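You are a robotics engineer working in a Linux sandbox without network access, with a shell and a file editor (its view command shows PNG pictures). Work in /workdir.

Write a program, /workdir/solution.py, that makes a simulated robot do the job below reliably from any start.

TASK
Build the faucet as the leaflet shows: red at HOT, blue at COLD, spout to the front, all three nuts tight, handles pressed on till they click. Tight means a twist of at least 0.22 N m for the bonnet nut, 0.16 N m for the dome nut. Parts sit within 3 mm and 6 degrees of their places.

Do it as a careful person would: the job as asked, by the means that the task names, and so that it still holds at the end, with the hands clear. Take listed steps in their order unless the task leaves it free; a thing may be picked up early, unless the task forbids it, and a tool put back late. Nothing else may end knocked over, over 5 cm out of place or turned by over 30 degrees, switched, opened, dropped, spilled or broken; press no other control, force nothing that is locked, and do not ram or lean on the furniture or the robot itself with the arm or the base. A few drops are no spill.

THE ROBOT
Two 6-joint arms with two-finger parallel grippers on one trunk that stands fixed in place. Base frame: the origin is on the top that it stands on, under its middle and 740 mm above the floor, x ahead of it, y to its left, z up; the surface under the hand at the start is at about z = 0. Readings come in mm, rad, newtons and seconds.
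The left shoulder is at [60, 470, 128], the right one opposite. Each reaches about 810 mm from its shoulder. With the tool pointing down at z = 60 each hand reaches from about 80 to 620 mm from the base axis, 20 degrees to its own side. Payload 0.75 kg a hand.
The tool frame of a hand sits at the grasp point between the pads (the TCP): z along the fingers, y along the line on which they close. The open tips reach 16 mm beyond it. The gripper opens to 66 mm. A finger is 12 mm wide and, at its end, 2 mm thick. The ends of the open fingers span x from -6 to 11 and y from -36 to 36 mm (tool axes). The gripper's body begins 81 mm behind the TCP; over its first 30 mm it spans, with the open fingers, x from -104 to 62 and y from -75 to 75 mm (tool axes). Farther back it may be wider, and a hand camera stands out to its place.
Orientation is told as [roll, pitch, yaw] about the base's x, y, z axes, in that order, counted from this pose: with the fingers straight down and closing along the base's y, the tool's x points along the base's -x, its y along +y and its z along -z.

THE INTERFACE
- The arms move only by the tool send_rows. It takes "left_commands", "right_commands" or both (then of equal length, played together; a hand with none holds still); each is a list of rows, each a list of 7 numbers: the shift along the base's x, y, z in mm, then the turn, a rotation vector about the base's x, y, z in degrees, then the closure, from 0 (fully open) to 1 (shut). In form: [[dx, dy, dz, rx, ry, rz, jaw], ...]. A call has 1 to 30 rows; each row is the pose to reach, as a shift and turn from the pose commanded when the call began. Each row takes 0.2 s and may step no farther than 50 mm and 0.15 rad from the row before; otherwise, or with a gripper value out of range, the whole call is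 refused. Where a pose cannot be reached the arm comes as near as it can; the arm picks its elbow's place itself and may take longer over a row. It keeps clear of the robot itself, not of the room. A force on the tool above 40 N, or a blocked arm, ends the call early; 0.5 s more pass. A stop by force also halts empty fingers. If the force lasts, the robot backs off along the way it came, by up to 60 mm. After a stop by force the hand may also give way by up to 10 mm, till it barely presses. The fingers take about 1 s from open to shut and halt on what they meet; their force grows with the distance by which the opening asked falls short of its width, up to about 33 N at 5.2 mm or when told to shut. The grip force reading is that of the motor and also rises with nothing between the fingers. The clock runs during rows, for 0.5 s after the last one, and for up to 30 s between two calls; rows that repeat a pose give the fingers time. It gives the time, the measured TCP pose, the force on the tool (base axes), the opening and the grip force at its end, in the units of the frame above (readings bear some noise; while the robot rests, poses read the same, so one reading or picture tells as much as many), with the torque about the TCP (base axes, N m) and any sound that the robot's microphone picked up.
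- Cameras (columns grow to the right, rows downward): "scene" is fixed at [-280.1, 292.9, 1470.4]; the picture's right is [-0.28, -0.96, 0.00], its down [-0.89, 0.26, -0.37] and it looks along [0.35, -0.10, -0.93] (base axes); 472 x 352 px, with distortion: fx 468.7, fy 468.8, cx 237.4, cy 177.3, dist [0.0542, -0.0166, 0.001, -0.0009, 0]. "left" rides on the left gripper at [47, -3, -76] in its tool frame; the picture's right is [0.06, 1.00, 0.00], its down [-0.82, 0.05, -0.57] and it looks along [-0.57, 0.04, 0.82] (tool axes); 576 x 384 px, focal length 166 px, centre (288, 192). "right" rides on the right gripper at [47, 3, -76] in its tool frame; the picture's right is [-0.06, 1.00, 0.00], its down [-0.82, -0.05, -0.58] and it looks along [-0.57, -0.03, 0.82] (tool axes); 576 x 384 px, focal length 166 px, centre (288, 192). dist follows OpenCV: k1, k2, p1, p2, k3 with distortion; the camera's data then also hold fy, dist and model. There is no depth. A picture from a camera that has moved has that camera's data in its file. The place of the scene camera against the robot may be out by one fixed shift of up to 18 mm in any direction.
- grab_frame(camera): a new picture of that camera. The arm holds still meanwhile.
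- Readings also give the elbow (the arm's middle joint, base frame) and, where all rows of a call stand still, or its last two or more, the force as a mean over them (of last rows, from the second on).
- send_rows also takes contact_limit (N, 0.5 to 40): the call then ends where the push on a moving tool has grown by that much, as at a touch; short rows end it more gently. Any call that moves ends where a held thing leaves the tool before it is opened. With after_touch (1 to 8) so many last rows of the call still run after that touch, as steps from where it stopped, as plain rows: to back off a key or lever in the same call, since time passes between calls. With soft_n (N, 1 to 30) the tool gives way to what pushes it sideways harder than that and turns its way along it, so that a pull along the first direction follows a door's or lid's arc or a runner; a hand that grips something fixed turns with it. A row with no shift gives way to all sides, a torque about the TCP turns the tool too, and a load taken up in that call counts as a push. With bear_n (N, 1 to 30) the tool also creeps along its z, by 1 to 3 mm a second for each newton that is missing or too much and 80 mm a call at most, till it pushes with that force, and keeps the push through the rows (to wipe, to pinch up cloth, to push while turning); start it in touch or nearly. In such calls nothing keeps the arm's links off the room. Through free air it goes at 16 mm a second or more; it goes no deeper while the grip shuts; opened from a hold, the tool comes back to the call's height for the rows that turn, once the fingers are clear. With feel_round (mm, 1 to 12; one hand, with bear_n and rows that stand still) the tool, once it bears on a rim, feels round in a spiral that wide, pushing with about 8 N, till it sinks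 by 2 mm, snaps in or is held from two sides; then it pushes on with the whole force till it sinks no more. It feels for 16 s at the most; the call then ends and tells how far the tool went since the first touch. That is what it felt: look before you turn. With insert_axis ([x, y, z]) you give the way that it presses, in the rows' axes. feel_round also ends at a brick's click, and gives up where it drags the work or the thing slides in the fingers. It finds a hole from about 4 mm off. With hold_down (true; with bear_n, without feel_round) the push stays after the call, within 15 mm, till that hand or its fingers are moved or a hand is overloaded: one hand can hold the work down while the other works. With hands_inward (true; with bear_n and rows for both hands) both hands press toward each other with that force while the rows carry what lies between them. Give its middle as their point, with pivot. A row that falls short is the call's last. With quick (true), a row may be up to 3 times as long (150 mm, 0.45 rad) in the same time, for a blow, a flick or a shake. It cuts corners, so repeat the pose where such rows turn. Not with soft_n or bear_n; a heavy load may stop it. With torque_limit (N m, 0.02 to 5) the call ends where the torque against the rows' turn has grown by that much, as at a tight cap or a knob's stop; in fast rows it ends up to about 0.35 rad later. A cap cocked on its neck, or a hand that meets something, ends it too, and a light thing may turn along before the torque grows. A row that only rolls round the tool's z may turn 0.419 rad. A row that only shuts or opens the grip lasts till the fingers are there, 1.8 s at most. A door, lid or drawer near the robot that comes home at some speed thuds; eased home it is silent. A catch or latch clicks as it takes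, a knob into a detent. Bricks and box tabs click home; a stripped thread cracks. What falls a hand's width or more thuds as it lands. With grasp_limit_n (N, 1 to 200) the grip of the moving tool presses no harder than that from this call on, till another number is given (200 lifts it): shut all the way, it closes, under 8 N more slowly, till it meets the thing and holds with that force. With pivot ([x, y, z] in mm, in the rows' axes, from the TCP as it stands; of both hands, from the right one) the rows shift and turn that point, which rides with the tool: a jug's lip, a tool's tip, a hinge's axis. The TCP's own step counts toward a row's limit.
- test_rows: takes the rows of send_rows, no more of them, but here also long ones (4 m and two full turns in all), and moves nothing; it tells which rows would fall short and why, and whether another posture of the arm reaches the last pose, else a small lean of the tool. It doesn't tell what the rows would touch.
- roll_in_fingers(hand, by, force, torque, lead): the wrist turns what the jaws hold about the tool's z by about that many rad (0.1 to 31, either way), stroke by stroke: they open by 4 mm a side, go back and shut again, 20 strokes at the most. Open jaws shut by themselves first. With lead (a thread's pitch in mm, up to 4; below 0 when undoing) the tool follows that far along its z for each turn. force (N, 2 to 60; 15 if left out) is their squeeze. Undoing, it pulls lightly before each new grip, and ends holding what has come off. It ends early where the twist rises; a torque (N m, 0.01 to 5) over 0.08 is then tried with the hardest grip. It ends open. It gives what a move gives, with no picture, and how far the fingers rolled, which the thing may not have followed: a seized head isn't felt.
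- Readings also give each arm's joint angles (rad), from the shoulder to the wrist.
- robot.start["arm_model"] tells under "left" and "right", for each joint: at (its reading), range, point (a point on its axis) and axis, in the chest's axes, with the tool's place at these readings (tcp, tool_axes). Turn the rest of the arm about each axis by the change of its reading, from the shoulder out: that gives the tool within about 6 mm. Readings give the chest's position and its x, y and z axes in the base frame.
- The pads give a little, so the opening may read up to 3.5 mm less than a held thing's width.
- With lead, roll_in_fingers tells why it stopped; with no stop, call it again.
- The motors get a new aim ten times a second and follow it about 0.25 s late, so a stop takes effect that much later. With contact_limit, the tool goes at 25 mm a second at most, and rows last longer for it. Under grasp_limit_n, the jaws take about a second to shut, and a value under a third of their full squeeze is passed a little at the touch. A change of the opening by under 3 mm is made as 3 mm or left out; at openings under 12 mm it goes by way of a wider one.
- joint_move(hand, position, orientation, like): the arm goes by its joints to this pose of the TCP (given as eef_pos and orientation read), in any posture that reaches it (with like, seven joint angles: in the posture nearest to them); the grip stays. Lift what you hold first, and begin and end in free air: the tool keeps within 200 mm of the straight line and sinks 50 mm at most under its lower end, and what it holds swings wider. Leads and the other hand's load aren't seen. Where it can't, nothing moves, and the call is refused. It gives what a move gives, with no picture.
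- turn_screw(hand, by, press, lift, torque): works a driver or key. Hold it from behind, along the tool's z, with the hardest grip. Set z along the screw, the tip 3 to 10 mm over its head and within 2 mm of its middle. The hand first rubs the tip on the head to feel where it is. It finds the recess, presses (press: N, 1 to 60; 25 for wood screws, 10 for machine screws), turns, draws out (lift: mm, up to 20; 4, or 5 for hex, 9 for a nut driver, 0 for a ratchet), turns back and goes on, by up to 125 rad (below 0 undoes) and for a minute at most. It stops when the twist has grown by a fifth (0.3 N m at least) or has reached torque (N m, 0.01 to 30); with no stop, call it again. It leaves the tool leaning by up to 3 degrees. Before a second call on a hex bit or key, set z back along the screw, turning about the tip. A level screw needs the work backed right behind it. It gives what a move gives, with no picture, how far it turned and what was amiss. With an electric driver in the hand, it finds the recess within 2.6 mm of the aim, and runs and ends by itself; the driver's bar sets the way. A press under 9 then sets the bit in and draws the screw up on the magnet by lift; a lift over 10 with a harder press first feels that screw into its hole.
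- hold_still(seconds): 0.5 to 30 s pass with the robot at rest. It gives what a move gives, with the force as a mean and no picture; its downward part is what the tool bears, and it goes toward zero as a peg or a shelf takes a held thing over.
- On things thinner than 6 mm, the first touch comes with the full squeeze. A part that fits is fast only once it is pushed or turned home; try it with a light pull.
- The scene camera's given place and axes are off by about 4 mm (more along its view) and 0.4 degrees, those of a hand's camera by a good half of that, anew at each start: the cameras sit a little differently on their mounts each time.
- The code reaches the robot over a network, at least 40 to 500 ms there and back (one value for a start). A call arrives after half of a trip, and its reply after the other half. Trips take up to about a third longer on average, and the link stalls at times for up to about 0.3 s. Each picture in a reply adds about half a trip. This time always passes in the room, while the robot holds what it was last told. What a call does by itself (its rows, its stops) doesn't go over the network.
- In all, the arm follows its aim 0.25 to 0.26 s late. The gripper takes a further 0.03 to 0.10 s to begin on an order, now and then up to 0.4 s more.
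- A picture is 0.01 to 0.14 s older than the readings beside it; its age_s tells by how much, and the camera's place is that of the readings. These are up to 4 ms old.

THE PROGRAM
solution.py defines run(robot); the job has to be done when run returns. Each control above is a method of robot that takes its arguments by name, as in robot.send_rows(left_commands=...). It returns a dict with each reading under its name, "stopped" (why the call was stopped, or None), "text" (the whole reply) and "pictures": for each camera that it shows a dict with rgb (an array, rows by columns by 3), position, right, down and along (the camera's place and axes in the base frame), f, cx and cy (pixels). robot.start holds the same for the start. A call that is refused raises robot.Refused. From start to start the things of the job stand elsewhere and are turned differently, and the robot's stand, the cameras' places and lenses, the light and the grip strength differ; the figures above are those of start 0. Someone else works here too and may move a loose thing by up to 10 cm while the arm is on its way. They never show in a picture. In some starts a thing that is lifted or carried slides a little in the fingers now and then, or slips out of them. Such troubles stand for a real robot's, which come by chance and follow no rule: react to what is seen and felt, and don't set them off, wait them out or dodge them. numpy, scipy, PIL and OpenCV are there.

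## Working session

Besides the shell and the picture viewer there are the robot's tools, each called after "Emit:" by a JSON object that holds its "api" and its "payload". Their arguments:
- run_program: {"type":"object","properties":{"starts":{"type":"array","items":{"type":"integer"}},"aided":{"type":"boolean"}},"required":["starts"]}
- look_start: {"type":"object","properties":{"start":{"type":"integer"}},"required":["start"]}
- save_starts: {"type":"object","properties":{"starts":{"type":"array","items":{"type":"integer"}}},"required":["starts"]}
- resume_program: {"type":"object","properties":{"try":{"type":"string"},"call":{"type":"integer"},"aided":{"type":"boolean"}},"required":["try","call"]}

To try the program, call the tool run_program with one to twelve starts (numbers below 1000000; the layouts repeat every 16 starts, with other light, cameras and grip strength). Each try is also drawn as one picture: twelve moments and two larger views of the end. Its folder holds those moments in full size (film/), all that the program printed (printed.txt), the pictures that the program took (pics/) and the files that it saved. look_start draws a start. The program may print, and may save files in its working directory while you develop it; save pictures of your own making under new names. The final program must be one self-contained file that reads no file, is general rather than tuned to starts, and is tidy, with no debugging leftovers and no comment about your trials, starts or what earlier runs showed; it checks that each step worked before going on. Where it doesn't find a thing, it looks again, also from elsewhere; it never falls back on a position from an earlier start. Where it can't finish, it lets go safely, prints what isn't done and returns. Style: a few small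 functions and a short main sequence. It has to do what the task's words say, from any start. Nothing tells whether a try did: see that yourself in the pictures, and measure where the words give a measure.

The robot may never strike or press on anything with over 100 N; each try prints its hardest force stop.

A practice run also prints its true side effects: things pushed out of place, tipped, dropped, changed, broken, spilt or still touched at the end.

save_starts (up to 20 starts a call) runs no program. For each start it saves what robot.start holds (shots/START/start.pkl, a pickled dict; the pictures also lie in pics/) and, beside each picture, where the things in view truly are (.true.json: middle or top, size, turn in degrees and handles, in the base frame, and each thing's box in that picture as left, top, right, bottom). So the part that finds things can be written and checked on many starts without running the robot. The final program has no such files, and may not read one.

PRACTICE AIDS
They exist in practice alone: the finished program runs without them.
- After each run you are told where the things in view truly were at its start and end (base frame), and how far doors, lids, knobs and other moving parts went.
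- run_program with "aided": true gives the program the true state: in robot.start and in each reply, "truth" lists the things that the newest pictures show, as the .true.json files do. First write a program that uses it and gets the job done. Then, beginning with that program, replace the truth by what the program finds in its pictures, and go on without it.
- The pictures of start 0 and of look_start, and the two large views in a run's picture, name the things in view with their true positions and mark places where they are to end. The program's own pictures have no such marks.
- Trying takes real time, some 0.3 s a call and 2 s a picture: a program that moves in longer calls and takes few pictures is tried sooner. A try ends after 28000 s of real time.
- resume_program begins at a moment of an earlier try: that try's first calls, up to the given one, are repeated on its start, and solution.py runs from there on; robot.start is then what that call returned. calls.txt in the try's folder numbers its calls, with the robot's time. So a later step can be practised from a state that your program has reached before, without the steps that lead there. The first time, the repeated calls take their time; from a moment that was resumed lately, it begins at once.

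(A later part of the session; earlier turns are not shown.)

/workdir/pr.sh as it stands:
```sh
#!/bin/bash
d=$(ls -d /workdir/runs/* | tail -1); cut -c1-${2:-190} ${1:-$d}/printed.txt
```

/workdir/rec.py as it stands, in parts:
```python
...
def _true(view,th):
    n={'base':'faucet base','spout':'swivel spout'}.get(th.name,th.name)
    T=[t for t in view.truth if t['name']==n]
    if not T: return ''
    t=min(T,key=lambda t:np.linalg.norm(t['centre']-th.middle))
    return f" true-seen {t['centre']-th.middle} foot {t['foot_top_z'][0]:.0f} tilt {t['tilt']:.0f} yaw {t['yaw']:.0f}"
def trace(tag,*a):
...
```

```bash
cd /workdir; ./pr.sh "" 150 | grep -v -E "base: base|lower:|wind:" | sed 's/true-seen/T/; s/score //' | cut -c1-135 | head -150
```

```text
#40 survey: base [356.3 153.7   0. ] [('spout', 0.64), ('hot handle', 0.65), ('cold handle', 0.75), ('hot cartridge', 0.42), ('cold car

#40 move: hot cartridge left cost 3.8 at [184.  266.9  38. ] to [356.9 255.3  60. ] tilts 0 0 cpu 29
#44 loose: hot cartridge [184.4 266.5  -0.1] tilt 0 yaw 0.0 0.74/0.64 T [-0.3 -0.5 -0.4] foot 0 tilt 0 yaw 94
#46 loose: hot cartridge [184.3 266.9  -0.4] tilt 0 yaw 0.0 0.79/0.68 T [-0.2 -0.9 -0.1] foot 0 tilt 0 yaw 94
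#49 shut: [184.9 267.5  37.9] miss [0.6 0.6 0.3] F [-0.1 -0.2  5.9] Tz -0.02 q6 1.60 gap 14.6
#51 held: hot cartridge [183.5 266.5  51.4] tilt 1 yaw -0.1 0.83/0.66 hand [-0.7  0.1 37.6] T [-0.6 -0.8  0.1] foot 51 tilt 1 yaw 94
#55 held: hot cartridge [356.7 255.3  86.2] tilt 0 yaw 44.8 0.79/0.66 hand [-0.7  0.1 37.8] T [-0.8 -1.3  0.3] foot 87 tilt 0 yaw 138
#55 miss: [-0.7 -0.1 -0.9]
#57 held: hot cartridge [357.5 254.8  77. ] tilt 0 yaw 44.7 0.78/0.66 hand [-0.7  0.1 37.9] T [-0.5 -1.8  0.5] foot 77 tilt 0 yaw 138
#57 miss: [ 0.3 -0.7 -1.2]
#64 held: hot cartridge [357.8 254.7  61.1] tilt 0 yaw 44.7 0.79/0.66 hand [-0.8  0.1 38. ] T [-0.7 -1.7  0.4] foot 62 tilt 1 yaw 138
#64 offset: [ 0.6 -0.9  0.9]
#69 inspect: hot cartridge [357.3 254.9  59.5] tilt 0 yaw 179.4 0.65/0.69 T [-0.4 -1.   0. ] foot 60 tilt 0 yaw 138

#69 move: cold cartridge left cost 3.8 at [244.2 156.1  38. ] to [355.1  51.7  60.7] tilts 0 0 cpu 33
#73 loose: cold cartridge [244.6 155.7  -0.1] tilt 0 yaw 0.0 0.73/0.56 T [-0.6 -0.7 -0.4] foot 0 tilt 0 yaw 130
#76 loose: cold cartridge [244.5 155.6  -0.1] tilt 0 yaw 0.0 0.78/0.60 T [-0.5 -0.6 -0.4] foot 0 tilt 0 yaw 130
#81 shut: [244.2 155.9  37.5] miss [-0.3  0.3 -0.4] F [0.6 0.3 5.8] Tz 0.03 q6 2.11 gap 14.6
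#83 held: cold cartridge [244.6 154.4  51.7] tilt 0 yaw 0.2 0.81/0.65 hand [-0.2 -0.  37.8] T [-0.7 -1.5 -0.2] foot 52 tilt 0 yaw 130
#92 held: cold cartridge [355.2  51.   85.6] tilt 2 yaw -105.3 0.84/0.75 hand [ 0.6 -0.  38.7] T [-1.5 -1.7  1. ] foot 87 tilt 0 yaw 24
#92 miss: [-0.3 -1.  -1.9]
#96 held: cold cartridge [355.6  51.4  77.2] tilt 0 yaw -105.5 0.85/0.75 hand [ 0.4 -0.  39.2] T [-1.6 -2.5  1.3] foot 78 tilt 2 yaw 24
#96 miss: [ 0.5 -0.6 -0.9]
#100 rock: [355.6  52.3 107.9] miss [0.4 1.  0.2] F [  8.1 -11.4  -0.6] Tz 0.03 q6 -2.26 gap 14.2
#104 held: cold cartridge [355.7  51.7  62.3] tilt 0 yaw -105.4 0.85/0.78 hand [ 0.5  0.1 39.3] T [-0.8 -1.8  1.2] foot 63 tilt 2 yaw 2
#104 offset: [ 0.6 -0.3  2.2]
#109 inspect: cold cartridge [355.7  52.4  60.2] tilt 0 yaw 179.7 0.79/0.68 T [-0.6 -1.6 -0.7] foot 60 tilt 0 yaw 23

#109 move: bonnet nut left cost 4.8 at [159.6 -29.2  21.1] to [357.1 255.5  66.6] tilts 0 0 cpu 36
#112 loose: bonnet nut [160.5 -26.9   0.1] tilt 0 yaw 0.0 0.78/0.93 T [-1.5 -1.1 -0.1] foot 0 tilt 0 yaw 38
#114 loose: bonnet nut [160.4 -26.6   0.8] tilt 0 yaw 0.0 0.79/0.94 T [-1.4 -1.4 -0.8] foot 0 tilt 0 yaw 38
#118 shut: [159.9 -25.3  21.2] miss [-0.5  1.3 -0.5] F [-0.7  1.3  4.2] Tz 0.02 q6 -1.63 gap 32.9
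#120 held: bonnet nut [160.5 -26.7  54.7] tilt 2 yaw 0.0 0.74/0.95 hand [-0.3  0.2 19.4] T [-1.2 -1.2 -1.7] foot 53 tilt 0 yaw 37
#125 held: bonnet nut [357.1 254.9 122.7] tilt 0 yaw -120.0 0.82/0.95 hand [-0.6  0.2 19.4] T [-1.1 -0.9  0.3] foot 122 tilt 2 yaw -83
#125 miss: [-0.1 -0.6  1.1]
#132 held: bonnet nut [357.5 255.6  84. ] tilt 0 yaw -120.0 0.81/0.95 hand [-0.9  0.1 19.8] T [-0.6 -0.6  1. ] foot 84 tilt 3 yaw -83
#132 miss: [ 0.2 -0.1 -0.6]
#134 rock: [358.9 256.8 105.2] miss [1.6 0.9 4.9] F [ 3.8 -2.5 -2.9] Tz 0.00 q6 1.18 gap 32.8
#135 rock: [357.8 256.2 105.5] miss [0.6 0.3 5.2] F [ 4.9 -4.6 -1.7] Tz 0.01 q6 1.20 gap 32.8
#136 rock: [357.7 256.4 105.1] miss [0.5 0.5 4.7] F [ 5.  -4.3 -1.3] Tz 0.00 q6 1.20 gap 32.8
#137 held: bonnet nut [358.2 255.4  85.6] tilt 1 yaw -120.7 0.80/0.95 hand [-1.   0.1 19.8] T [-1.2 -0.5  0.4] foot 85 tilt 2 yaw -84
#137 offset: [ 0.8 -0.3 19. ]
#145 held: bonnet nut [357.8 254.9 120.6] tilt 0 yaw -120.4 0.83/0.95 hand [-0.7  0.2 19.6] T [-0.8 -0.8  0.4] foot 120 tilt 3 yaw -83
#145 miss: [ 0.4 -0.7 -0.8]
#147 held: bonnet nut [357.4 255.5  83.6] tilt 0 yaw -120.1 0.81/0.96 hand [-1.1  0.1 20. ] T [-0.4 -0.6  0.4] foot 83 tilt 2 yaw -83
#147 miss: [ 0.1 -0.2 -1.1]
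#154 held: bonnet nut [357.5 256.   71.2] tilt 2 yaw -120.3 0.76/0.89 hand [ 0.5  0.2 19. ] T [-1.4 -1.8 -0.2] foot 71 tilt 0 yaw -84
#154 offset: [0.3 0.3 4.5]
#159 inspect: bonnet nut [356.9 255.3  71.6] tilt 0 yaw 179.6 0.78/0.90 T [-1.  -1.3 -0.6] foot 71 tilt 0 yaw -84
#165 stroke grip: [357.  255.9  91.9] miss [ 0.7  0.7 -0.4] F [ 2.2 -0.7  5.3] Tz 0.03 q6 -2.85 gap 33.1
#170 stroke: [355.3 256.2  91.1] miss [-1.   1.1 -1.2] F [-0.3 -0.4 -7.9] Tz 0.06 q6 2.84 gap 33.1 5.69
#178 stroke grip: [354.7 256.7  90.6] miss [ 0.1  1.1 -0.5] F [ 2.2 -2.4 -0.4] Tz 0.03 q6 -2.85 gap 33.1
#183 stroke: [353.2 256.5  89.7] miss [-1.4  0.9 -1.4] F [-0.9 -0.5 -7.5] Tz 0.08 q6 2.83 gap 32.9 11.37
#190 stroke grip: [353.1 257.1  90.1] miss [-0.   1.1 -0.2] F [ 5.3 -4.4  1.4] Tz -0.05 q6 -2.85 gap 32.8
#195 stroke: [351.6 257.2  89.6] miss [-1.5  1.2 -0.7] F [-1.2  1.  -7.2] Tz 0.07 q6 2.84 gap 32.2 17.07
#203 stroke grip: [352.5 256.5  90.5] miss [0.6 0.6 1.2] F [ 4.8 -2.2  3. ] Tz 0.02 q6 -2.85 gap 32.2
#205  !! stopped in row 16 (left hand): the torque grew by the amount asked; the commanded pose is now the measured one
#210 stroke: [351.8 256.8  90. ] miss [0.1 0.1 0.1] F [-0.3 -1.3 -1. ] Tz 0.34 q6 -0.80 gap 32.2 19.12
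#216 inspect: bonnet nut [351.7 256.3  66.5] tilt 0 yaw -179.0 0.84/0.80 T [ 0.3 -1.4 -0.5] foot 66 tilt 0 yaw -93

#216 move: bonnet nut left cost 6.9 at [258.6 -76.7  21. ] to [355.3  52.6  67.6] tilts 0 0 cpu 41
#221 loose: bonnet nut [257.3 -76.6   0. ] tilt 0 yaw 0.0 0.86/0.96 T [-0.2 -0.4 -0. ] foot 0 tilt 0 yaw -70
#226 loose: bonnet nut [257.8 -76.3   0.8] tilt 0 yaw 0.0 0.89/0.94 T [-0.8 -0.7 -0.8] foot 0 tilt 0 yaw -70
#230 shut: [257.3 -76.7  17.8] miss [-0.6 -0.4 -4. ] F [-2.7  7.8  1.6] Tz -0.01 q6 1.66 gap 32.8
#232 held: bonnet nut [263.6 -77.5  54.3] tilt 1 yaw 0.7 0.86/0.91 hand [ 1.   0.1 15.9] T [-1.7 -0.5 -2.3] foot 52 tilt 0 yaw -69
#239 held: bonnet nut [355.7  53.2 121. ] tilt 2 yaw -119.0 0.79/0.96 hand [ 0.   0.2 17.3] T [-1.6 -3.   1. ] foot 122 tilt 1 yaw 172
#239 miss: [ 1.1  0.5 -0.4]
#243 held: bonnet nut [354.2  50.6  85.9] tilt 6 yaw -118.9 0.79/0.91 hand [ 1.9  0.2 16.1] T [-1.4 -1.4 -0.9] foot 84 tilt 3 yaw 172
#243 miss: [-0.4 -2.3  1.5]
#250 held: bonnet nut [354.   53.6  83. ] tilt 0 yaw -119.2 0.79/0.93 hand [ 2.   0.2 15.9] T [-1.1 -1.6 -1. ] foot 81 tilt 3 yaw 172
#250 miss: [-0.5  0.6 -1.9]
#257 held: bonnet nut [354.7  53.6  87.3] tilt 0 yaw -118.7 0.77/0.93 hand [ 2.1  0.2 15.7] T [-0.7 -1.7 -1.3] foot 85 tilt 3 yaw 172
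#257 miss: [0.4 0.7 3.2]
#263 held: bonnet nut [354.3  52.3  71.9] tilt 3 yaw -119.0 0.84/0.84 hand [ 2.4  0.2 15.9] T [-0.5 -1.7 -0.9] foot 71 tilt 0 yaw 172
#263 offset: [ 0.  -0.6  5.8]
#268 inspect: bonnet nut [355.3  53.5  69.8] tilt 0 yaw -179.1 0.83/0.78 T [-1.4 -2.5  1.2] foot 71 tilt 0 yaw 172
#273 stroke grip: [355.   53.6  91.5] miss [ 0.6  0.9 -1.3] F [-3.   3.3  1.5] Tz 0.03 q6 -2.85 gap 33.1
#274  !! stopped in row 29 (left hand): the torque grew by the amount asked; the commanded pose is now the measured one
#286 stroke: [352.6  53.1  91. ] miss [-1.5 -0.6 -0.3] F [ 2.1 -5.7 -3.5] Tz 0.07 q6 2.84 gap 32.4 5.69
#296 stroke grip: [351.7  54.   92.1] miss [ 0.5  1.  -0.1] F [-5.   7.3  0.7] Tz -0.02 q6 -2.85 gap 32.2
#297  !! stopped in row 23 (left hand): the torque grew by the amount asked; the commanded pose is now the measured one
#309 stroke: [349.1  53.9  91.5] miss [-3.  -0.1 -0.3] F [ 0.7 -3.4  4.6] Tz 0.06 q6 2.84 gap 32.2 11.37
#320 stroke grip: [349.3  53.4  91.7] miss [0.8 0.  0.7] F [-5.2  6.   0.7] Tz 0.02 q6 -2.85 gap 32.6
#325 stroke: [349.8  53.7  90.8] miss [ 1.3  0.3 -0.2] F [ 3.4 -4.6  1.8] Tz 0.05 q6 2.84 gap 32.2 17.07
#337 stroke grip: [348.8  54.7  88.1] miss [ 0.6  1.5 -1.8] F [ 0.9 -1.7  2.9] Tz 0.02 q6 -2.85 gap 32.8
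#338  !! stopped in row 24 (left hand): the torque grew by the amount asked; the commanded pose is now the measured one
#347  !! stopped in row 20 (left hand): the torque grew by the amount asked; the commanded pose is now the measured one
#353 stroke: [348.9  54.7  87.6] miss [ 0.1  0.2 -0.1] F [ 1.1 -2.9 -0.6] Tz 0.34 q6 -0.79 gap 32.4 19.13
#359 inspect: bonnet nut [348.2  53.5  66.5] tilt 0 yaw 179.1 0.82/0.73 T [-1.3 -1.6 -0.5] foot 66 tilt 0 yaw 159

#359 move: bell cover left cost 4.3 at [172.7 156.6  25. ] to [351.4 256.4  60.8] tilts 0 0 cpu 46
#366 loose: bell cover [172.9 156.2   0.9] tilt 0 yaw 0.0 0.80/0.99 T [ 0.1 -0.2 -0.9] foot 0 tilt 0 yaw 169
#372 loose: bell cover [173.2 156.4   1.5] tilt 0 yaw 0.0 0.75/0.99 T [-0.2 -0.4 -1.5] foot 0 tilt 0 yaw 169
#375 shut: [172.8 156.2  26.7] miss [-0.4 -0.1  0.3] F [ 0.4 -0.3  3.1] Tz -0.04 q6 2.18 gap 43.0
#377 held: bell cover [173.5 155.   53.1] tilt 1 yaw -0.3 0.70/0.95 hand [ 0.3 -0.1 25.2] T [-1.4 -1.1 -2.1] foot 51 tilt 0 yaw 169
#385 held: bell cover [352.3 255.6 121.1] tilt 0 yaw 119.1 0.70/0.95 hand [ 0.3 -0.  25.2] T [-1.3 -1.7 -0.1] foot 120 tilt 1 yaw -71
#385 miss: [ 1.4 -1.4 -0. ]
#392 held: bell cover [350.9 257.9  75.2] tilt 0 yaw 119.6 0.81/0.98 hand [ 0.5 -0.  25.3] T [-0.8 -1.9 -0.2] foot 74 tilt 1 yaw -71
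#392 miss: [-0.2  0.5  1.8]
#397 held: bell cover [351.1 257.   62. ] tilt 1 yaw 118.9 0.80/0.95 hand [ 0.   0.2 25.7] T [-0.8 -2.1  0. ] foot 61 tilt 1 yaw -71
#397 offset: [ 0.1 -0.5  1.6]
#402 inspect: bell cover [351.5 256.   59.8] tilt 1 yaw 179.1 0.72/0.87 T [ 0.4 -0.1  0.2] foot 60 tilt 0 yaw -71

#402 move: bell cover left cost 4.3 at [245.1  30.5  25.1] to [347.9  52.6  60.1] tilts 0 0 cpu 50
#406 loose: bell cover [244.7  31.    0.8] tilt 0 yaw 0.0 0.80/1.00 T [-0.7 -1.  -0.8] foot 0 tilt 0 yaw 87
#408 loose: bell cover [244.7  31.1   1.6] tilt 0 yaw 0.0 0.68/1.00 T [-0.7 -1.1 -1.6] foot 0 tilt 0 yaw 87
#411 shut: [245.5  33.7  25.8] miss [ 0.9  2.6 -0.8] F [-0.3  2.8  4.9] Tz -0.01 q6 1.97 gap 43.2
#413 held: bell cover [242.5  28.2  55.2] tilt 1 yaw -0.4 0.68/0.99 hand [-0.9  0.2 23.9] T [-0.7 -1.3 -2.2] foot 53 tilt 0 yaw 86
#419 held: bell cover [347.6  51.3 122.1] tilt 1 yaw -105.7 0.73/0.96 hand [-0.3  0.1 24. ] T [-0.6 -1.5 -1.1] foot 120 tilt 1 yaw -19
#419 miss: [ 0.4 -2.1  0. ]
#426 held: bell cover [347.9  54.   72.2] tilt 8 yaw -105.9 0.77/0.94 hand [-2.3  0.2 25.9] T [-1.4 -2.1  0.9] foot 69 tilt 9 yaw -19
#426 miss: [ 0.5  0.6 -1.5]
#431 held: bell cover [346.9  54.   60.4] tilt 1 yaw -105.7 0.80/0.93 hand [-2.5  0.1 25.5] T [-0.7 -2.   0.6] foot 60 tilt 1 yaw -19
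#431 offset: [-0.5  0.6 -0.2]
#436 inspect: bell cover [347.4  53.9  60.5] tilt 1 yaw 179.2 0.73/0.92 T [-0.4 -1.1 -0.5] foot 60 tilt 0 yaw -20

#436 move: bearing ring left cost 4.6 at [259.9 405.8  34.1] to [349.2 155.   66.9] tilts 0 0 cpu 53
#442 loose: bearing ring [260.5 405.7  20.6] tilt 0 yaw 0.0 0.91/0.97 T [ 0.5 -0.7 -0.6] foot 20 tilt 0 yaw -80
#445 loose: bearing ring [260.4 405.5  20.6] tilt 0 yaw 0.0 0.91/0.96 T [ 0.7 -0.5 -0.6] foot 20 tilt 0 yaw -80
#449 shut: [258.9 406.3  33.9] miss [-1.5  0.8 -0.7] F [ 1.5 -0.6  4.3] Tz -0.02 q6 -2.16 gap 37.6
#451 held: bearing ring [264.3 401.9  77.1] tilt 2 yaw -0.3 0.80/0.86 hand [ 1.1  0.1 13.8] T [-0.2 -0.9 -0.1] foot 76 tilt 2 yaw -81
#460 held: bearing ring [350.4 151.4 136. ] tilt 6 yaw 164.0 0.81/1.00 hand [-1.8  0.2 17.5] T [-1.4  0.4  3. ] foot 139 tilt 1 yaw 83
#460 miss: [ 0.9 -4.3 -2.7]
#466 held: bearing ring [349.7 155.8 138.8] tilt 2 yaw 163.9 0.83/1.00 hand [-1.3  0.1 16.6] T [-0.7 -0.7  2.2] foot 139 tilt 6 yaw 83
#466 miss: [0.1 0.3 0.1]
#473 held: bearing ring [348.7 155.9 121. ] tilt 1 yaw 163.8 0.86/1.00 hand [-0.8  0.1 15.7] T [-1.7 -0.9  1. ] foot 121 tilt 4 yaw 83
#473 miss: [-1.5  0.3  2.6]
#480 held: bearing ring [349.9 155.8 117.5] tilt 1 yaw 163.7 0.86/0.96 hand [-0.5  0.1 15.1] T [-0.9 -0.8  0.5] foot 117 tilt 3 yaw 83
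#480 miss: [ 0.1  0.4 -0.8]
#497 held: bearing ring [349.4 155.5  71.9] tilt 2 yaw 163.6 0.85/0.98 hand [ 0.   0.1 14.6] T [-1.4 -1.6  0.1] foot 71 tilt 2 yaw 82
#497 offset: [-0.4  0.1  5.6]
#502 inspect: bearing ring [349.2 155.9  68.2] tilt 0 yaw 179.1 0.81/0.92 T [-1.2 -2.  -2.2] foot 66 tilt 0 yaw 82

#502 move: spout left cost 4.0 at [364.  500.   45.7] to [349.5 155.5  70.2] tilts 0 0 cpu 57
#507 loose: spout [435.4 512.5  11.3] tilt 0 yaw -170.5 0.78/0.98 T [ 0.2 -2.5  1.6] foot 12 tilt 0 yaw -80
#511 loose: spout [437.8 512.6  10. ] tilt 0 yaw -170.6 0.77/0.99 T [-2.1 -2.8  2.8] foot 12 tilt 0 yaw -80
#515 shut: [365.8 500.7  43.6] miss [-0.9 -0.2 -0.4] F [1.3 0.4 6.2] Tz -0.02 q6 -0.06 gap 14.0
#517 held: spout [441.3 513.6  68. ] tilt 1 yaw -170.4 0.80/0.99 hand [-73.    0.2  33.2] T [-3.1 -2.5  2. ] foot 66 tilt 1 yaw -81
#525 held: spout [350.4 155.4 140.1] tilt 0 yaw 179.1 0.76/1.00 hand [-72.8   0.3  33.2] T [-4.2 -2.7  1.4] foot 137 tilt 1 yaw -91
#525 miss: [0.4 0.4 0.9]
#532 held: spout [351.2 155.9 114.9] tilt 1 yaw 179.3 0.76/1.00 hand [-73.4   0.3  33.8] T [-4.7 -2.6  2.3] foot 116 tilt 1 yaw -91
#532 miss: [ 1.1  1.3 -4.5]
#537 held: spout [350.2 155.  119.6] tilt 0 yaw 179.1 0.78/1.00 hand [-73.9   0.3  33.8] T [-4.3 -2.3  2.3] foot 119 tilt 1 yaw -91
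#537 miss: [0.4 0.4 0.2]
#550 held: spout [355.6 155.6  94.4] tilt 9 yaw 179.9 0.78/1.00 hand [-78.5   0.9  26.4] T [-5.2 -1.8  5.6] foot 72 tilt 7 yaw -90
#550 offset: [ 5.9  1.  23. ]
#557 held: spout [348.6 154.6 137.8] tilt 3 yaw 179.1 0.76/1.00 hand [-77.8   1.   27.7] T [-4.7 -1.9  4.1] foot 139 tilt 3 yaw -91
#557 miss: [-0.9  1.  -1.3]
#564 held: spout [348.9 153.1 119.5] tilt 1 yaw 179.3 0.77/1.00 hand [-76.9   0.6  27.4] T [-4.5 -1.6  2.4] foot 121 tilt 1 yaw -91
```

View /workdir/runs/017_start5/film.png

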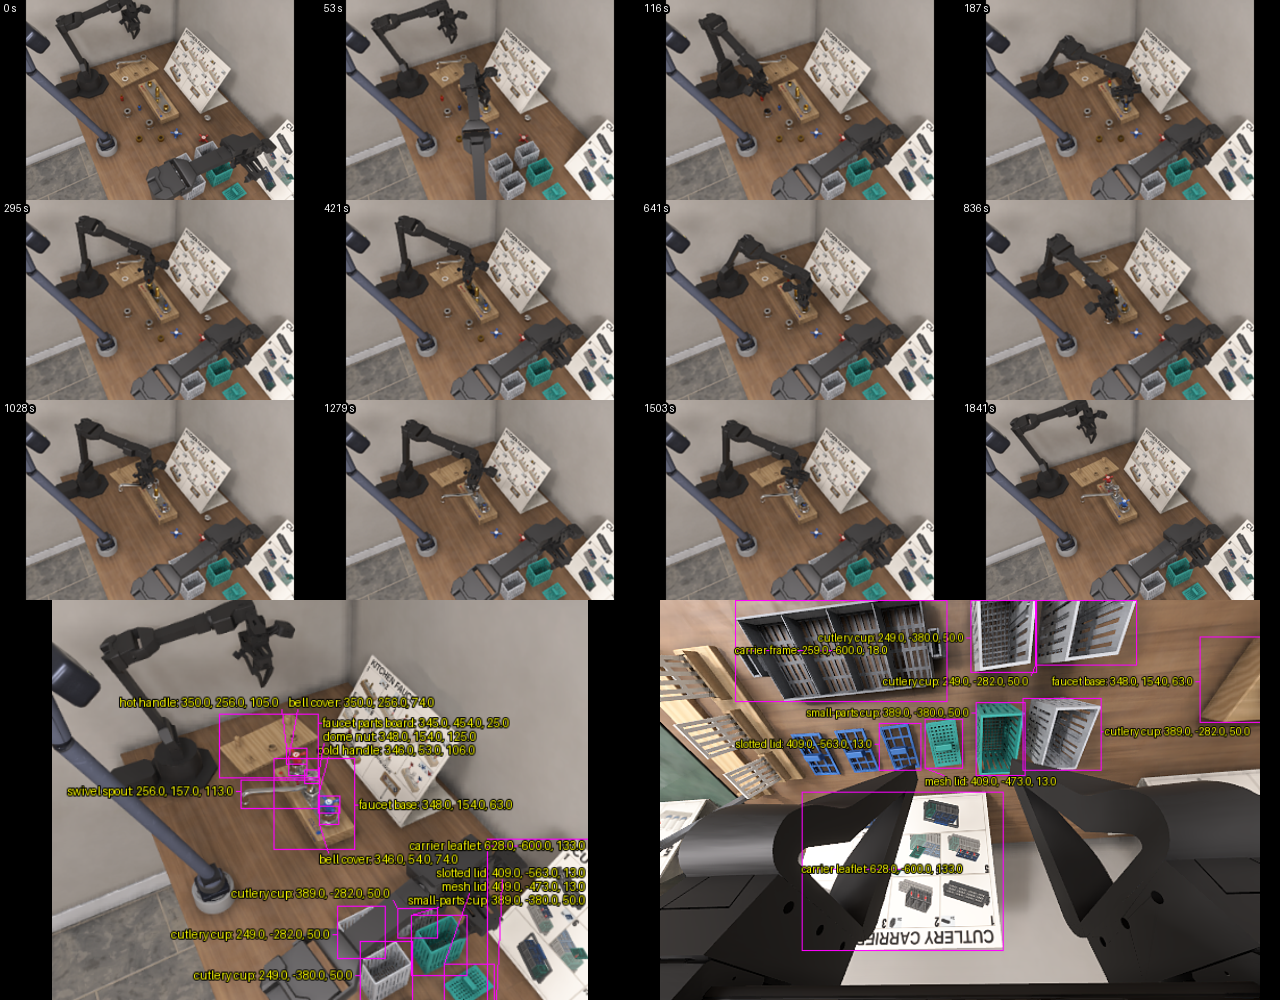

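```bash
cd /workdir && ./pr.sh "" 150 | grep -v -E "base: base" | awk -F'[# ]' '$2>=538' | sed 's/true-seen/T/; s/score //' | grep -v wind: | cut -c1-135 | awk -F'[# ]' '$2<945' | grep -v " miss: " ; ls -la --time-style=full-iso runs/ | awk '{print $7,$9}' | tail -26
```

```text
#538 lower: [276.6 155.4 151. ] miss [ 0.9 -0.5  2. ] F [ 4.8 -5.4 -1.2] Tz 0.01 q6 -0.95 gap 14.0
#539 lower: [276.  155.9 145.5] miss [ 0.3  0.  -0.5] F [-0.2 -0.6 -0.1] Tz 0.00 q6 -0.95 gap 14.0
#540 lower: [276.9 155.8 143.5] miss [ 1.2 -0.1  0.4] F [ 1.1 -1.7  1.7] Tz -0.04 q6 -0.95 gap 14.0
#541 lower: [277.1 155.6 142. ] miss [ 1.3 -0.3  1.9] F [1.1 0.4 1.1] Tz 0.03 q6 -0.96 gap 14.0
#542 lower: [276.8 156.5 135.7] miss [ 1.1  0.7 -1.5] F [ 0.5 -0.7  1.1] Tz 0.04 q6 -0.95 gap 14.0
#543 lower: [277.1 156.4 132.7] miss [ 1.4  0.6 -1.6] F [ 2.6 -0.9  1.3] Tz 0.05 q6 -0.95 gap 14.0
#544 lower: [277.1 156.5 131.2] miss [ 1.4  0.7 -0.1] F [ 1.1 -0.3  1.5] Tz 0.04 q6 -0.95 gap 14.0
#545 lower: [276.8 156.9 127.3] miss [ 1.   1.1 -1.1] F [0.9 0.9 1. ] Tz 0.05 q6 -0.95 gap 14.0
#546 lower: [276.9 156.9 124.6] miss [ 1.2  1.1 -0.9] F [2.  0.  0.6] Tz 0.05 q6 -0.95 gap 14.0
#547 lower: [277.2 156.8 121.4] miss [ 1.5  1.  -1.1] F [ 1.5 -2.   5.5] Tz 0.04 q6 -0.95 gap 13.9
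#548 lower: [277.1 156.4 121. ] miss [1.4 0.6 1.4] F [ 2.1 -2.2  7.4] Tz 0.05 q6 -0.96 gap 13.9
#549 lower: [276.8 156.2 120.1] miss [1.  0.4 3.4] F [ 0.8  0.9 12.7] Tz 0.22 q6 -0.96 gap 13.9
#550 held: spout [355.6 155.6  94.4] tilt 9 yaw 179.9 0.78/1.00 hand [-78.5   0.9  26.4] T [-5.2 -1.8  5.6] foot 72 tilt 7 yaw -90
#550 offset: [ 5.9  1.  23. ]
#557 held: spout [348.6 154.6 137.8] tilt 3 yaw 179.1 0.76/1.00 hand [-77.8   1.   27.7] T [-4.7 -1.9  4.1] foot 139 tilt 3 yaw -91
#564 held: spout [348.9 153.1 119.5] tilt 1 yaw 179.3 0.77/1.00 hand [-76.9   0.6  27.4] T [-4.5 -1.6  2.4] foot 121 tilt 1 yaw -91
#565 lower: [275.  155.2 150.4] miss [-0.4  0.5  1.9] F [-0.4  1.7 -0.4] Tz 0.02 q6 -0.89 gap 13.9
#566 lower: [274.9 155.1 147.9] miss [-0.6  0.4  2.3] F [ 0.7 -0.1  1.4] Tz -0.02 q6 -0.89 gap 13.9
#567 lower: [275.  155.1 145.6] miss [-0.4  0.3  2.9] F [-0.5  0.6  1. ] Tz -0.02 q6 -0.89 gap 13.9
#568 lower: [274.3 154.9 142.3] miss [-1.1  0.1  2.6] F [-0.3 -0.3  1.9] Tz -0.02 q6 -0.90 gap 13.9
#569 lower: [274.3 154.8 140.3] miss [-1.1  0.   3.5] F [0.6 0.6 2.6] Tz -0.04 q6 -0.90 gap 13.9
#570 rock: [275.4 155.4 136.8] miss [-0.   0.7  0. ] F [ 2.1 -0.6  1.2] Tz 0.04 q6 -0.91 gap 13.9
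#571 lower: [275.4 155.5 136.4] miss [-0.   0.8  2.6] F [0.6 0.3 2.3] Tz 0.12 q6 -0.91 gap 13.9
#572 lower: [275.8 155.7 132.7] miss [0.3 1.  1.8] F [0.5 0.7 0.2] Tz 0.10 q6 -0.90 gap 13.9
#573 lower: [276.  155.9 130.3] miss [0.6 1.2 2.3] F [1.2 0.1 0.9] Tz 0.08 q6 -0.90 gap 13.9
#574 lower: [276.  155.9 126.6] miss [0.6 1.2 1.6] F [1.  0.5 1.3] Tz 0.08 q6 -0.90 gap 13.9
#575 lower: [276.4 156.4 124.1] miss [0.9 1.7 2. ] F [ 2.1 -0.1  1.1] Tz 0.14 q6 -0.90 gap 13.9
#576 lower: [276.1 156.2 123. ] miss [0.6 1.5 3.9] F [0.2 1.8 3.2] Tz 0.10 q6 -0.90 gap 13.9
#577 held: spout [354.  155.6  98.9] tilt 8 yaw 179.8 0.78/1.00 hand [-79.8   0.6  17.4] T [-5.2 -0.9  1.4] foot 72 tilt 8 yaw -91
#577 offset: [ 4.5  2.1 28.7]
#585 held: spout [346.7 152.  139.3] tilt 1 yaw 178.9 0.75/1.00 hand [-78.1   0.3  16.7] T [-3.2 -2.   0.6] foot 139 tilt 0 yaw -91
#592 held: spout [348.8 150.6 138.2] tilt 0 yaw 179.2 0.75/1.00 hand [-77.5   0.3  16.5] T [-3.1 -2.1  0.4] foot 135 tilt 1 yaw -91
#594 held: spout [349.5 152.9 137.9] tilt 0 yaw 179.1 0.75/1.00 hand [-77.3   0.2  16.4] T [-2.6 -1.4  0. ] foot 134 tilt 1 yaw -91
#601 held: spout [349.6 153.  116.6] tilt 0 yaw 179.1 0.78/1.00 hand [-77.8   0.2  16.7] T [-3.  -1.4 -0.3] foot 114 tilt 1 yaw -91
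#605 held: spout [349.6 154.4 119.5] tilt 0 yaw 179.2 0.79/1.00 hand [-77.9   0.1  16.6] T [-3.7 -1.9  0.5] foot 115 tilt 1 yaw -91
#607 held: spout [349.9 154.6 118.8] tilt 0 yaw 179.0 0.78/1.00 hand [-77.9   0.1  16.7] T [-3.  -1.3  0. ] foot 115 tilt 1 yaw -91
#608 lower: [276.7 157.5 146.8] miss [-0.2  0.8  0.5] F [ 0.1 -1.2 -0.2] Tz -0.05 q6 -0.84 gap 13.9
#609 lower: [277.2 156.8 143.4] miss [0.3 0.2 0.1] F [ 1.1 -0.1  0.8] Tz -0.06 q6 -0.84 gap 13.9
#610 lower: [277.7 156.9 140.7] miss [0.8 0.3 0.2] F [0.6 0.1 0.9] Tz 0.02 q6 -0.84 gap 13.9
#611 lower: [277.8 157.  138. ] miss [0.9 0.3 0.5] F [1.7 0.4 0.8] Tz -0.02 q6 -0.84 gap 13.9
#612 lower: [277.8 157.2 134.3] miss [ 0.9  0.5 -0.3] F [ 0.  -0.6  0.6] Tz -0.06 q6 -0.83 gap 13.9
#613 lower: [277.8 157.2 132.7] miss [0.9 0.5 1. ] F [ 1.5 -0.3  1.1] Tz -0.05 q6 -0.83 gap 13.9
#614 lower: [277.9 157.4 127.2] miss [ 1.   0.7 -1.5] F [ 3.6 -3.4  0.9] Tz -0.15 q6 -0.83 gap 13.7
#615 lower: [277.9 157.2 126.1] miss [1.  0.5 0.3] F [ 0.5 -1.   0.5] Tz -0.06 q6 -0.83 gap 13.7
#616 lower: [278.  158.  123.9] miss [1.1 1.3 1.1] F [ 4.1 -3.8  0.4] Tz -0.12 q6 -0.83 gap 13.7
#617 lower: [278.2 157.8 119.7] miss [ 1.3  1.2 -0.2] F [ 3.9 -2.7  0.2] Tz -0.09 q6 -0.82 gap 13.7
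#618 lower: [278.2 157.9 119.5] miss [1.3 1.3 2.6] F [ 2.9 -2.4  1. ] Tz -0.08 q6 -0.82 gap 13.7
#619 lower: [278.3 157.9 116.3] miss [1.4 1.2 2.3] F [ 2.8 -1.7  1.5] Tz -0.11 q6 -0.82 gap 13.7
#620 lower: [278.1 157.8 113.5] miss [1.2 1.1 2.4] F [ 2.4 -2.4  2.7] Tz -0.13 q6 -0.82 gap 13.7
#621 lower: [278.2 157.5 112.8] miss [1.3 0.8 4.7] F [ 3.6 -2.   9.6] Tz -0.10 q6 -0.82 gap 13.7
#622 held: spout [352.5 155.5  82.9] tilt 2 yaw 179.0 0.79/0.99 hand [-79.3  -0.3  14.5] T [-4.1 -1.4  0.2] foot 72 tilt 4 yaw -91
#622 offset: [ 2.8  0.2 12.8]
#627 inspect: spout [350.  155.6  83.7] tilt 1 yaw 178.9 0.76/0.99 T [-2.5 -1.7 -2.5] foot 73 tilt 3 yaw -92
#632 press: [352.2 154.1 146.8] miss [-0.3 -0.8 -0.5] F [-0.4 -0.7  2.8] Tz -0.03 q6 -0.82 gap 27.7
#633 press: [352.1 154.4 145. ] miss [-0.5 -0.5  0.2] F [ 0.7 -0.1  2.1] Tz 0.01 q6 -0.82 gap 27.7
#634 press: [352.3 154.3 143.6] miss [-0.3 -0.6  1.4] F [-0.2 -0.8  5.5] Tz 0.01 q6 -0.82 gap 27.7
#635 press: [352.  154.2 141.3] miss [-0.5 -0.7  1.6] F [ 1.  -1.1  5.1] Tz 0.02 q6 -0.82 gap 27.7
#636 press: [352.4 154.3 138.4] miss [-0.1 -0.6  1.2] F [-1.   0.7  3.9] Tz -0.01 q6 -0.82 gap 27.7
#637 press: [353.  154.1 136.6] miss [ 0.5 -0.9  1.9] F [-0.4 -0.1  4.4] Tz -0.02 q6 -0.82 gap 27.7
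#638 press: [353.1 154.  132.4] miss [ 0.6 -0.9  0.2] F [0.6 0.1 2.5] Tz 0.00 q6 -0.82 gap 27.7
#639 press: [353.  154.2 130.8] miss [ 0.5 -0.8  1.1] F [ 1.6 -1.9  4.4] Tz 0.00 q6 -0.82 gap 27.7
#640 press: [353.2 154.2 129.8] miss [ 0.6 -0.8  2.6] F [0.6 0.  5.3] Tz -0.02 q6 -0.82 gap 27.7
#641 press: [354.2 154.2 128.9] miss [ 1.7 -0.8  4.2] F [ 1.8 -2.1 13.6] Tz -0.02 q6 -0.82 gap 28.1
#642 press: [354.1 154.2 129. ] miss [ 1.6 -0.7  6.8] F [ 2.  -1.3 15.1] Tz -0.03 q6 -0.82 gap 28.1
#643 press: [354.2 153.8 129. ] miss [ 1.7 -1.1  9.3] F [ 0.2  0.7 19.1] Tz -0.07 q6 -0.82 gap 28.3
#646 inspect: spout [350.1 156.2  70.6] tilt 1 yaw 178.8 0.71/0.96 T [-1.7 -1.5 -0.6] foot 63 tilt 2 yaw -91
#646 move: dome nut right cost 9.2 at [538.9 -80.3  20.7] to [160. -40.  -0.] tilts 15 15 cpu 75
#650 loose: dome nut [540.  -78.2  -0. ] tilt 0 yaw 0.0 0.76/0.89 T [-0.9 -1.8  0.1] foot 0 tilt 0 yaw -83
#652 loose: dome nut [539.6 -78.3  -0.7] tilt 0 yaw 0.0 0.79/0.86 T [-0.6 -1.7  0.8] foot 0 tilt 0 yaw -83
#655 shut: [537.8 -82.1  17.3] miss [-0.3 -1.2 -2.7] F [0.  0.6 1.8] Tz 0.02 q6 2.72 gap 37.4
#657 held: dome nut [538.7 -80.3  37.9] tilt 2 yaw 0.5 0.84/0.92 hand [ 1.2  0.  18.7] T [-2.  -1.   1.2] foot 38 tilt 1 yaw -83
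#659 held: dome nut [160.9 -41.3  42.5] tilt 1 yaw 75.4 0.74/0.91 hand [ 1.6 -0.  18.6] T [-2.   1.5  1.6] foot 44 tilt 1 yaw -8
#660 set down: [165.2 -45.6  28.1] miss [ 0.9 -1.4  2.4] F [1.2 0.9 2. ] Tz 0.03 q6 1.85 gap 37.4
#663 move: dome nut left cost 5.1 at [160.  -40.   20.5] to [349.7 155.8 113.2] tilts 0 0 cpu 77
#669 loose: dome nut [160.  -38.7  -0. ] tilt 0 yaw 0.0 0.74/0.83 T [-1.9 -1.3  0.1] foot 0 tilt 0 yaw -7
#672 loose: dome nut [160.  -38.3   0.2] tilt 0 yaw 0.0 0.78/0.83 T [-2.  -1.7 -0.1] foot 0 tilt 0 yaw -7
#675 shut: [159.9 -38.5  20. ] miss [-0.1 -0.1 -0.7] F [0.  0.1 7. ] Tz -0.03 q6 -0.60 gap 37.1
#677 held: dome nut [162.8 -39.   46. ] tilt 2 yaw -0.4 0.75/0.97 hand [ 0.1 -0.  21. ] T [-2.  -0.7  1.1] foot 47 tilt 0 yaw -7
#682 held: dome nut [349.9 155.5 142.5] tilt 2 yaw 29.0 0.79/0.98 hand [-0.1 -0.  17.3] T [-0.5 -2.6 -0.4] foot 141 tilt 2 yaw 24
#686 held: dome nut [349.  155.2 130.5] tilt 0 yaw 28.7 0.79/0.98 hand [ 0.2  0.  16.8] T [-1.  -2.2 -1.4] foot 129 tilt 0 yaw 24
#687 lower: [350.  156.1 142.9] miss [0.4 0.8 0.6] F [ 0.3 -0.6  1.9] Tz -0.03 q6 -0.55 gap 36.9
#688 lower: [349.8 155.7 141.7] miss [0.2 0.4 2.4] F [ 0.2 -0.3  9.8] Tz -0.07 q6 -0.55 gap 36.7
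#689 lower: [349.9 155.7 141.6] miss [0.3 0.4 5.3] F [-1.2  2.1 12.3] Tz -0.06 q6 -0.55 gap 36.7
#690 rock: [350.1 155.6 141.5] miss [0.6 0.3 5.2] F [-2.   3.4 12.1] Tz -0.05 q6 -0.55 gap 36.7
#691 rock: [350.2 155.6 141.4] miss [0.6 0.3 5.1] F [ 5.7 -5.4  2.5] Tz 0.05 q6 -0.55 gap 36.7
#692 rock: [350.3 155.6 141.2] miss [0.7 0.3 4.9] F [ 5.6 -6.7  1.7] Tz -0.06 q6 -0.55 gap 36.5
#693 held: dome nut [349.8 155.9 124.5] tilt 0 yaw 28.9 0.83/0.99 hand [ 0.6  0.  16.4] T [-0.8 -1.9 -1.4] foot 123 tilt 0 yaw 27
#693 offset: [ 0.5  0.5 11. ]
#698 inspect: dome nut [349.9 155.1 123.3] tilt 1 yaw 179.1 0.79/0.98 T [-0.9 -1.2 -0.2] foot 123 tilt 0 yaw 27
#707 stroke grip: [349.5 156.7 140.7] miss [0.5 1.1 0.9] F [ 2.9 -1.9  0.3] Tz 0.00 q6 -2.84 gap 37.6
#712 stroke: [349.4 156.  139.5] miss [ 0.5  0.4 -0.3] F [-0.7  0.  -0.5] Tz 0.09 q6 2.85 gap 37.6 5.7
#724 stroke grip: [350.4 153.8 139.1] miss [ 1.2 -1.4  0.1] F [-3.6  4.6  1.2] Tz 0.05 q6 -2.84 gap 36.9
#729 stroke: [350.9 155.  138.9] miss [ 1.7 -0.2 -0. ] F [ 1.6 -0.9 -7.2] Tz 0.07 q6 2.85 gap 36.5 11.39
#737 stroke grip: [350.  155.2 137.5] miss [ 0.9 -0.3 -0.4] F [-1.8  3.5  0.2] Tz 0.02 q6 -2.85 gap 36.7
#742 stroke: [350.1 155.7 137. ] miss [ 1.1  0.1 -0.8] F [ 1.8 -0.9 -6. ] Tz 0.07 q6 2.84 gap 36.5 17.09
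#750 stroke grip: [349.2 156.6 138.1] miss [0.3 0.8 1. ] F [ 5.1 -5.1  0.2] Tz 0.01 q6 -2.85 gap 37.1
#755 stroke: [349.8 156.2 137. ] miss [ 0.8  0.4 -0.1] F [ 3.3 -2.2 -0.3] Tz 0.08 q6 2.85 gap 36.5 22.79
#763 stroke grip: [349.5 156.6 136. ] miss [ 0.9  0.9 -0.8] F [-3.4  4.1 -0.6] Tz 0.01 q6 -2.85 gap 36.9
#768 stroke: [348.7 156.4 135.6] miss [ 0.1  0.7 -1.2] F [ 3.8 -3.  -6.6] Tz 0.09 q6 2.85 gap 36.5 28.49
#778 stroke grip: [349.  156.4 136. ] miss [ 0.7  0.6 -0.7] F [-3.2  5.5 -0.5] Tz 0.07 q6 -2.85 gap 36.9
#783 stroke: [348.1 156.4 135.1] miss [-0.2  0.6 -1.6] F [ 0.5  0.5 -9.5] Tz 0.06 q6 2.85 gap 36.5 34.19
#791 stroke grip: [348.9 156.6 137.6] miss [1.1 0.5 0.8] F [-5.4  5.5 -0.7] Tz 0.00 q6 -2.85 gap 37.1
#794  !! stopped in row 22 (left hand): the torque grew by the amount asked; the commanded pose is now the measured one
#801 stroke: [348.8 158.4 136.6] miss [ 0.   0.5 -0.2] F [ 4.3 -3.6  4.4] Tz 0.30 q6 0.90 gap 36.7 37.94
#807 inspect: dome nut [347.9 155.9 113.3] tilt 0 yaw 179.0 0.79/0.99 T [ 0.1 -1.9  0.8] foot 114 tilt 0 yaw 11
#807 move: hot handle right cost 6.0 at [ 445.8 -180.5   23.2] to [160. -40.  -0.] tilts 0 0 cpu 83
#811 loose: hot handle [ 446.1 -179.9    0.2] tilt 0 yaw 10.4 0.82/0.89 T [-2.1 -1.1 -0.2] foot 0 tilt 0 yaw -80
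#813 loose: hot handle [ 446.5 -179.8    0. ] tilt 0 yaw 10.8 0.82/0.92 T [-2.5 -1.2 -0. ] foot 0 tilt 0 yaw -80
#816 shut: [ 445.7 -179.4   20.8] miss [-0.8  0.3 -2.3] F [-1.3 -0.4  3.6] Tz 0.00 q6 -0.32 gap 26.5
#818 held: hot handle [ 442.3 -182.5   47.3] tilt 1 yaw 11.6 0.80/0.89 hand [ 1.4 -0.  22.1] T [-2.5 -1.7  1.7] foot 48 tilt 1 yaw -79
#820 held: hot handle [160.9 -40.7  41.9] tilt 2 yaw -79.2 0.83/0.86 hand [ 2.6 -0.  21.6] T [-2.3  0.9  2.1] foot 43 tilt 0 yaw -170
#825 set down: [160.8 -43.3  20.2] miss [-0.7 -2.1  0.5] F [-0.5 -2.   7.4] Tz -0.01 q6 1.98 gap 26.3
#828 move: hot handle left cost 5.6 at [160. -40.  23.] to [349.8 257.4  95.8] tilts 0 0 cpu 84
#834 loose: hot handle [159.  -41.7   0.1] tilt 0 yaw 9.5 0.82/0.87 T [-2.  -0.3 -0.1] foot 0 tilt 0 yaw -170
#837 loose: hot handle [159.5 -41.3  -0.1] tilt 0 yaw 9.7 0.81/0.88 T [-2.5 -0.7  0.1] foot 0 tilt 0 yaw -170
#843 shut: [158.6 -40.3  20.9] miss [-0.9  1.  -1.9] F [-1.3  5.6  3. ] Tz 0.05 q6 -0.77 gap 26.8
#845 held: hot handle [159.  -41.7  51.4] tilt 1 yaw 9.7 0.81/0.87 hand [ 0.8  0.  22. ] T [-3.2 -0.4  0.6] foot 52 tilt 0 yaw -171
#853 held: hot handle [347.6 259.1 124.1] tilt 4 yaw -1.1 0.83/0.83 hand [ 4.1  0.  20. ] T [-0.3 -2.4  0.9] foot 125 tilt 1 yaw 178
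#860 held: hot handle [346.7 258.9 123.6] tilt 0 yaw -1.1 0.83/0.83 hand [ 4.4  0.  19.4] T [ 0.3 -2.8  0.4] foot 120 tilt 5 yaw 179
#866 held: hot handle [349.4 257.2 122.7] tilt 0 yaw -1.1 0.82/0.83 hand [ 4.6 -0.  19.1] T [ 0.5 -3.1  0.3] foot 119 tilt 5 yaw 179
#871 held: hot handle [349.9 258.  112. ] tilt 1 yaw -0.8 0.83/0.82 hand [ 4.8 -0.1 19.1] T [-0.  -2.9  0. ] foot 109 tilt 5 yaw 179
#872 lower: [352.6 254.9 131. ] miss [ 0.6 -0.6  3.1] F [ 4.6 -4.2 -0.1] Tz -0.01 q6 0.18 gap 26.6
#873 rock: [353.3 255.6 129.1] miss [1.4 0.  1.3] F [ 5.6 -3.3 -1. ] Tz -0.04 q6 0.18 gap 26.6
#874 lower: [352.8 256.  128.4] miss [0.9 0.4 3.8] F [-0.3  0.5 11.3] Tz 0.02 q6 0.18 gap 26.6
#875 rock: [353.  255.9 128.7] miss [1.1 0.4 4.1] F [ 4.9 -4.5  2. ] Tz 0.00 q6 0.17 gap 26.6
#876 rock: [351.8 257.  127.3] miss [-0.1  1.4  2.7] F [ 4.  -2.7  1.1] Tz -0.03 q6 0.18 gap 26.6
#877 rock: [351.4 257.1 126.9] miss [-0.5  1.6  2.3] F [ 6.3 -3.6  0.2] Tz -0.02 q6 0.18 gap 26.5
#878 lower: [351.2 257.2 126.5] miss [-0.7  1.7  5.1] F [-3.3  5.  15.5] Tz -0.02 q6 0.18 gap 26.5
#879 rock: [351.3 257.5 126.3] miss [-0.6  1.9  5. ] F [0.5 0.3 5.4] Tz -0.05 q6 0.18 gap 26.5
#880 rock: [351.1 257.4 126.2] miss [-0.8  1.9  4.8] F [0.5 0.8 6.1] Tz -0.01 q6 0.18 gap 26.5
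#881 rock: [351.4 257.6 121.4] miss [-0.5  2.   0. ] F [ 4.5 -2.5 -0.9] Tz 0.00 q6 0.18 gap 26.5
#882 lower: [350.7 257.3 119. ] miss [-1.2  1.8  0.9] F [0.6 2.8 2.4] Tz -0.01 q6 0.19 gap 26.5
#883 lower: [351.2 257.3 116. ] miss [-0.7  1.7  1.2] F [0.9 1.3 2.3] Tz -0.01 q6 0.17 gap 26.5
#884 held: hot handle [349.  259.5  97.1] tilt 1 yaw -0.5 0.85/0.82 hand [ 5.5 -0.1 18.4] T [ 0.9 -3.4 -1.1] foot 93 tilt 4 yaw 179
#884 offset: [-1.   1.9  1.7]
#889 inspect: hot handle [349.5 258.3  95.4] tilt 1 yaw 178.4 0.78/0.86 T [ 0.5 -2.4 -2.4] foot 93 tilt 0 yaw 178
#892 press: [352.2 255.6 143.1] miss [0.3 0.1 1.3] F [-0.2 -0.4  2.7] Tz 0.00 q6 0.15 gap 5.0
#893 press: [352.9 256.  141. ] miss [1.  0.5 1.7] F [0.2 0.2 3. ] Tz -0.01 q6 0.16 gap 5.0
#894 press: [352.7 254.7 137.7] miss [ 0.8 -0.9  0.8] F [ 0.3 -0.3  3.5] Tz -0.02 q6 0.15 gap 5.0
#895 press: [352.9 255.5 136.8] miss [ 1.  -0.1  2.4] F [0.7 0.6 3.1] Tz -0.01 q6 0.16 gap 5.0
#896 press: [353.  255.6 134.9] miss [1. 0. 3.] F [ 0.1 -0.7 10.8] Tz 0.01 q6 0.15 gap 5.0
#897 press: [353.  255.6 134.8] miss [1.  0.  5.4] F [-1.3  0.  14.8] Tz -0.02 q6 0.15 gap 5.0
#898 press: [352.9 255.6 134.8] miss [0.9 0.1 7.9] F [-1.9  1.1 17.9] Tz -0.02 q6 0.15 gap 5.0
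#899 press: [352.9 255.5 134.7] miss [ 0.9  0.  10.3] F [-5.   3.3 20.3] Tz 0.02 q6 0.15 gap 5.0
#900 press: [352.9 255.5 134.6] miss [ 1.   0.  12.7] F [-4.9  2.5 24.7] Tz -0.02 q6 0.15 gap 5.0
#901  !! heard: snap
#901 press: [352.5 255.7 133.6] miss [ 0.6  0.2 14.2] F [-6.6  4.6 29.4] Tz -0.01 q6 0.15 gap 5.0
#902 press: [352.5 255.7 133.6] miss [ 0.6  0.2 16.7] F [-8.   5.6 32.4] Tz -0.03 q6 0.15 gap 5.0
#905 inspect: hot handle [349.8 257.8  93.3] tilt 0 yaw 178.9 0.77/0.85 T [ 0.2 -1.9 -1.3] foot 92 tilt 0 yaw 179
#905 move: cold handle right cost 8.6 at [336.5 -91.9  22.7] to [346.8  54.2  95.1] tilts 15 15 cpu 89
#910 loose: cold handle [338.9 -92.5   0.4] tilt 0 yaw 142.6 0.85/0.95 T [-0.9  0.5 -0.4] foot 0 tilt 0 yaw -37
#912 loose: cold handle [338.8 -92.2   1. ] tilt 0 yaw 143.4 0.85/0.96 T [-0.8  0.2 -1. ] foot 0 tilt 0 yaw -37
#915 shut: [335.6 -93.4  23.5] miss [-0.1 -0.7 -0. ] F [-2.8 -4.9  2.6] Tz -0.02 q6 -2.10 gap 26.3
#917 held: cold handle [336.3 -97.3  49.4] tilt 1 yaw 143.1 0.87/0.91 hand [-2.4  0.  22.4] T [-1.3  0.2 -1.4] foot 48 tilt 1 yaw -37
#925 held: cold handle [347.2  51.  116.7] tilt 0 yaw 179.2 0.86/0.92 hand [-2.2  0.  22.5] T [-0.1 -0.1 -0.7] foot 115 tilt 0 yaw -1
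#932 held: cold handle [343.9  51.2 109.5] tilt 1 yaw 179.4 0.85/0.93 hand [-2.2  0.  22.6] T [ 0.   0.7 -0.5] foot 108 tilt 0 yaw -1
#939 held: cold handle [344.4  52.1 111.4] tilt 0 yaw 179.5 0.86/0.93 hand [-2.1 -0.  22.6] T [-0.4 -0.1 -1.4] foot 110 tilt 0 yaw -1
04:39:47.741528958 006_start9
04:53:28.329568187 007_start5
04:58:47.073583425 008_start0
04:58:47.105583427 008_start1
04:59:04.413584254 008_start2
04:59:08.789584463 008_start3
04:58:56.037583854 008_start4
04:59:01.889584133 008_start6
04:59:02.137584145 008_start7
04:58:53.049583711 008_start8
05:00:47.557589185 009_start10
05:00:48.437589227 009_start11
05:00:41.697588905 009_start12
05:00:41.281588885 009_start13
05:00:27.381588220 009_start14
05:00:30.533588371 009_start15
05:00:24.185588068 009_start21
05:00:30.957588391 009_start9
05:09:25.325613938 010_start5
05:21:16.777647949 011_start5
05:26:55.773664156 012_start5
05:32:33.165680285 013_start5
05:44:18.061713984 014_start5
05:52:04.977736305 015_start5
05:58:50.857755709 016_start5
07:30:37.594018965 017_start5
```

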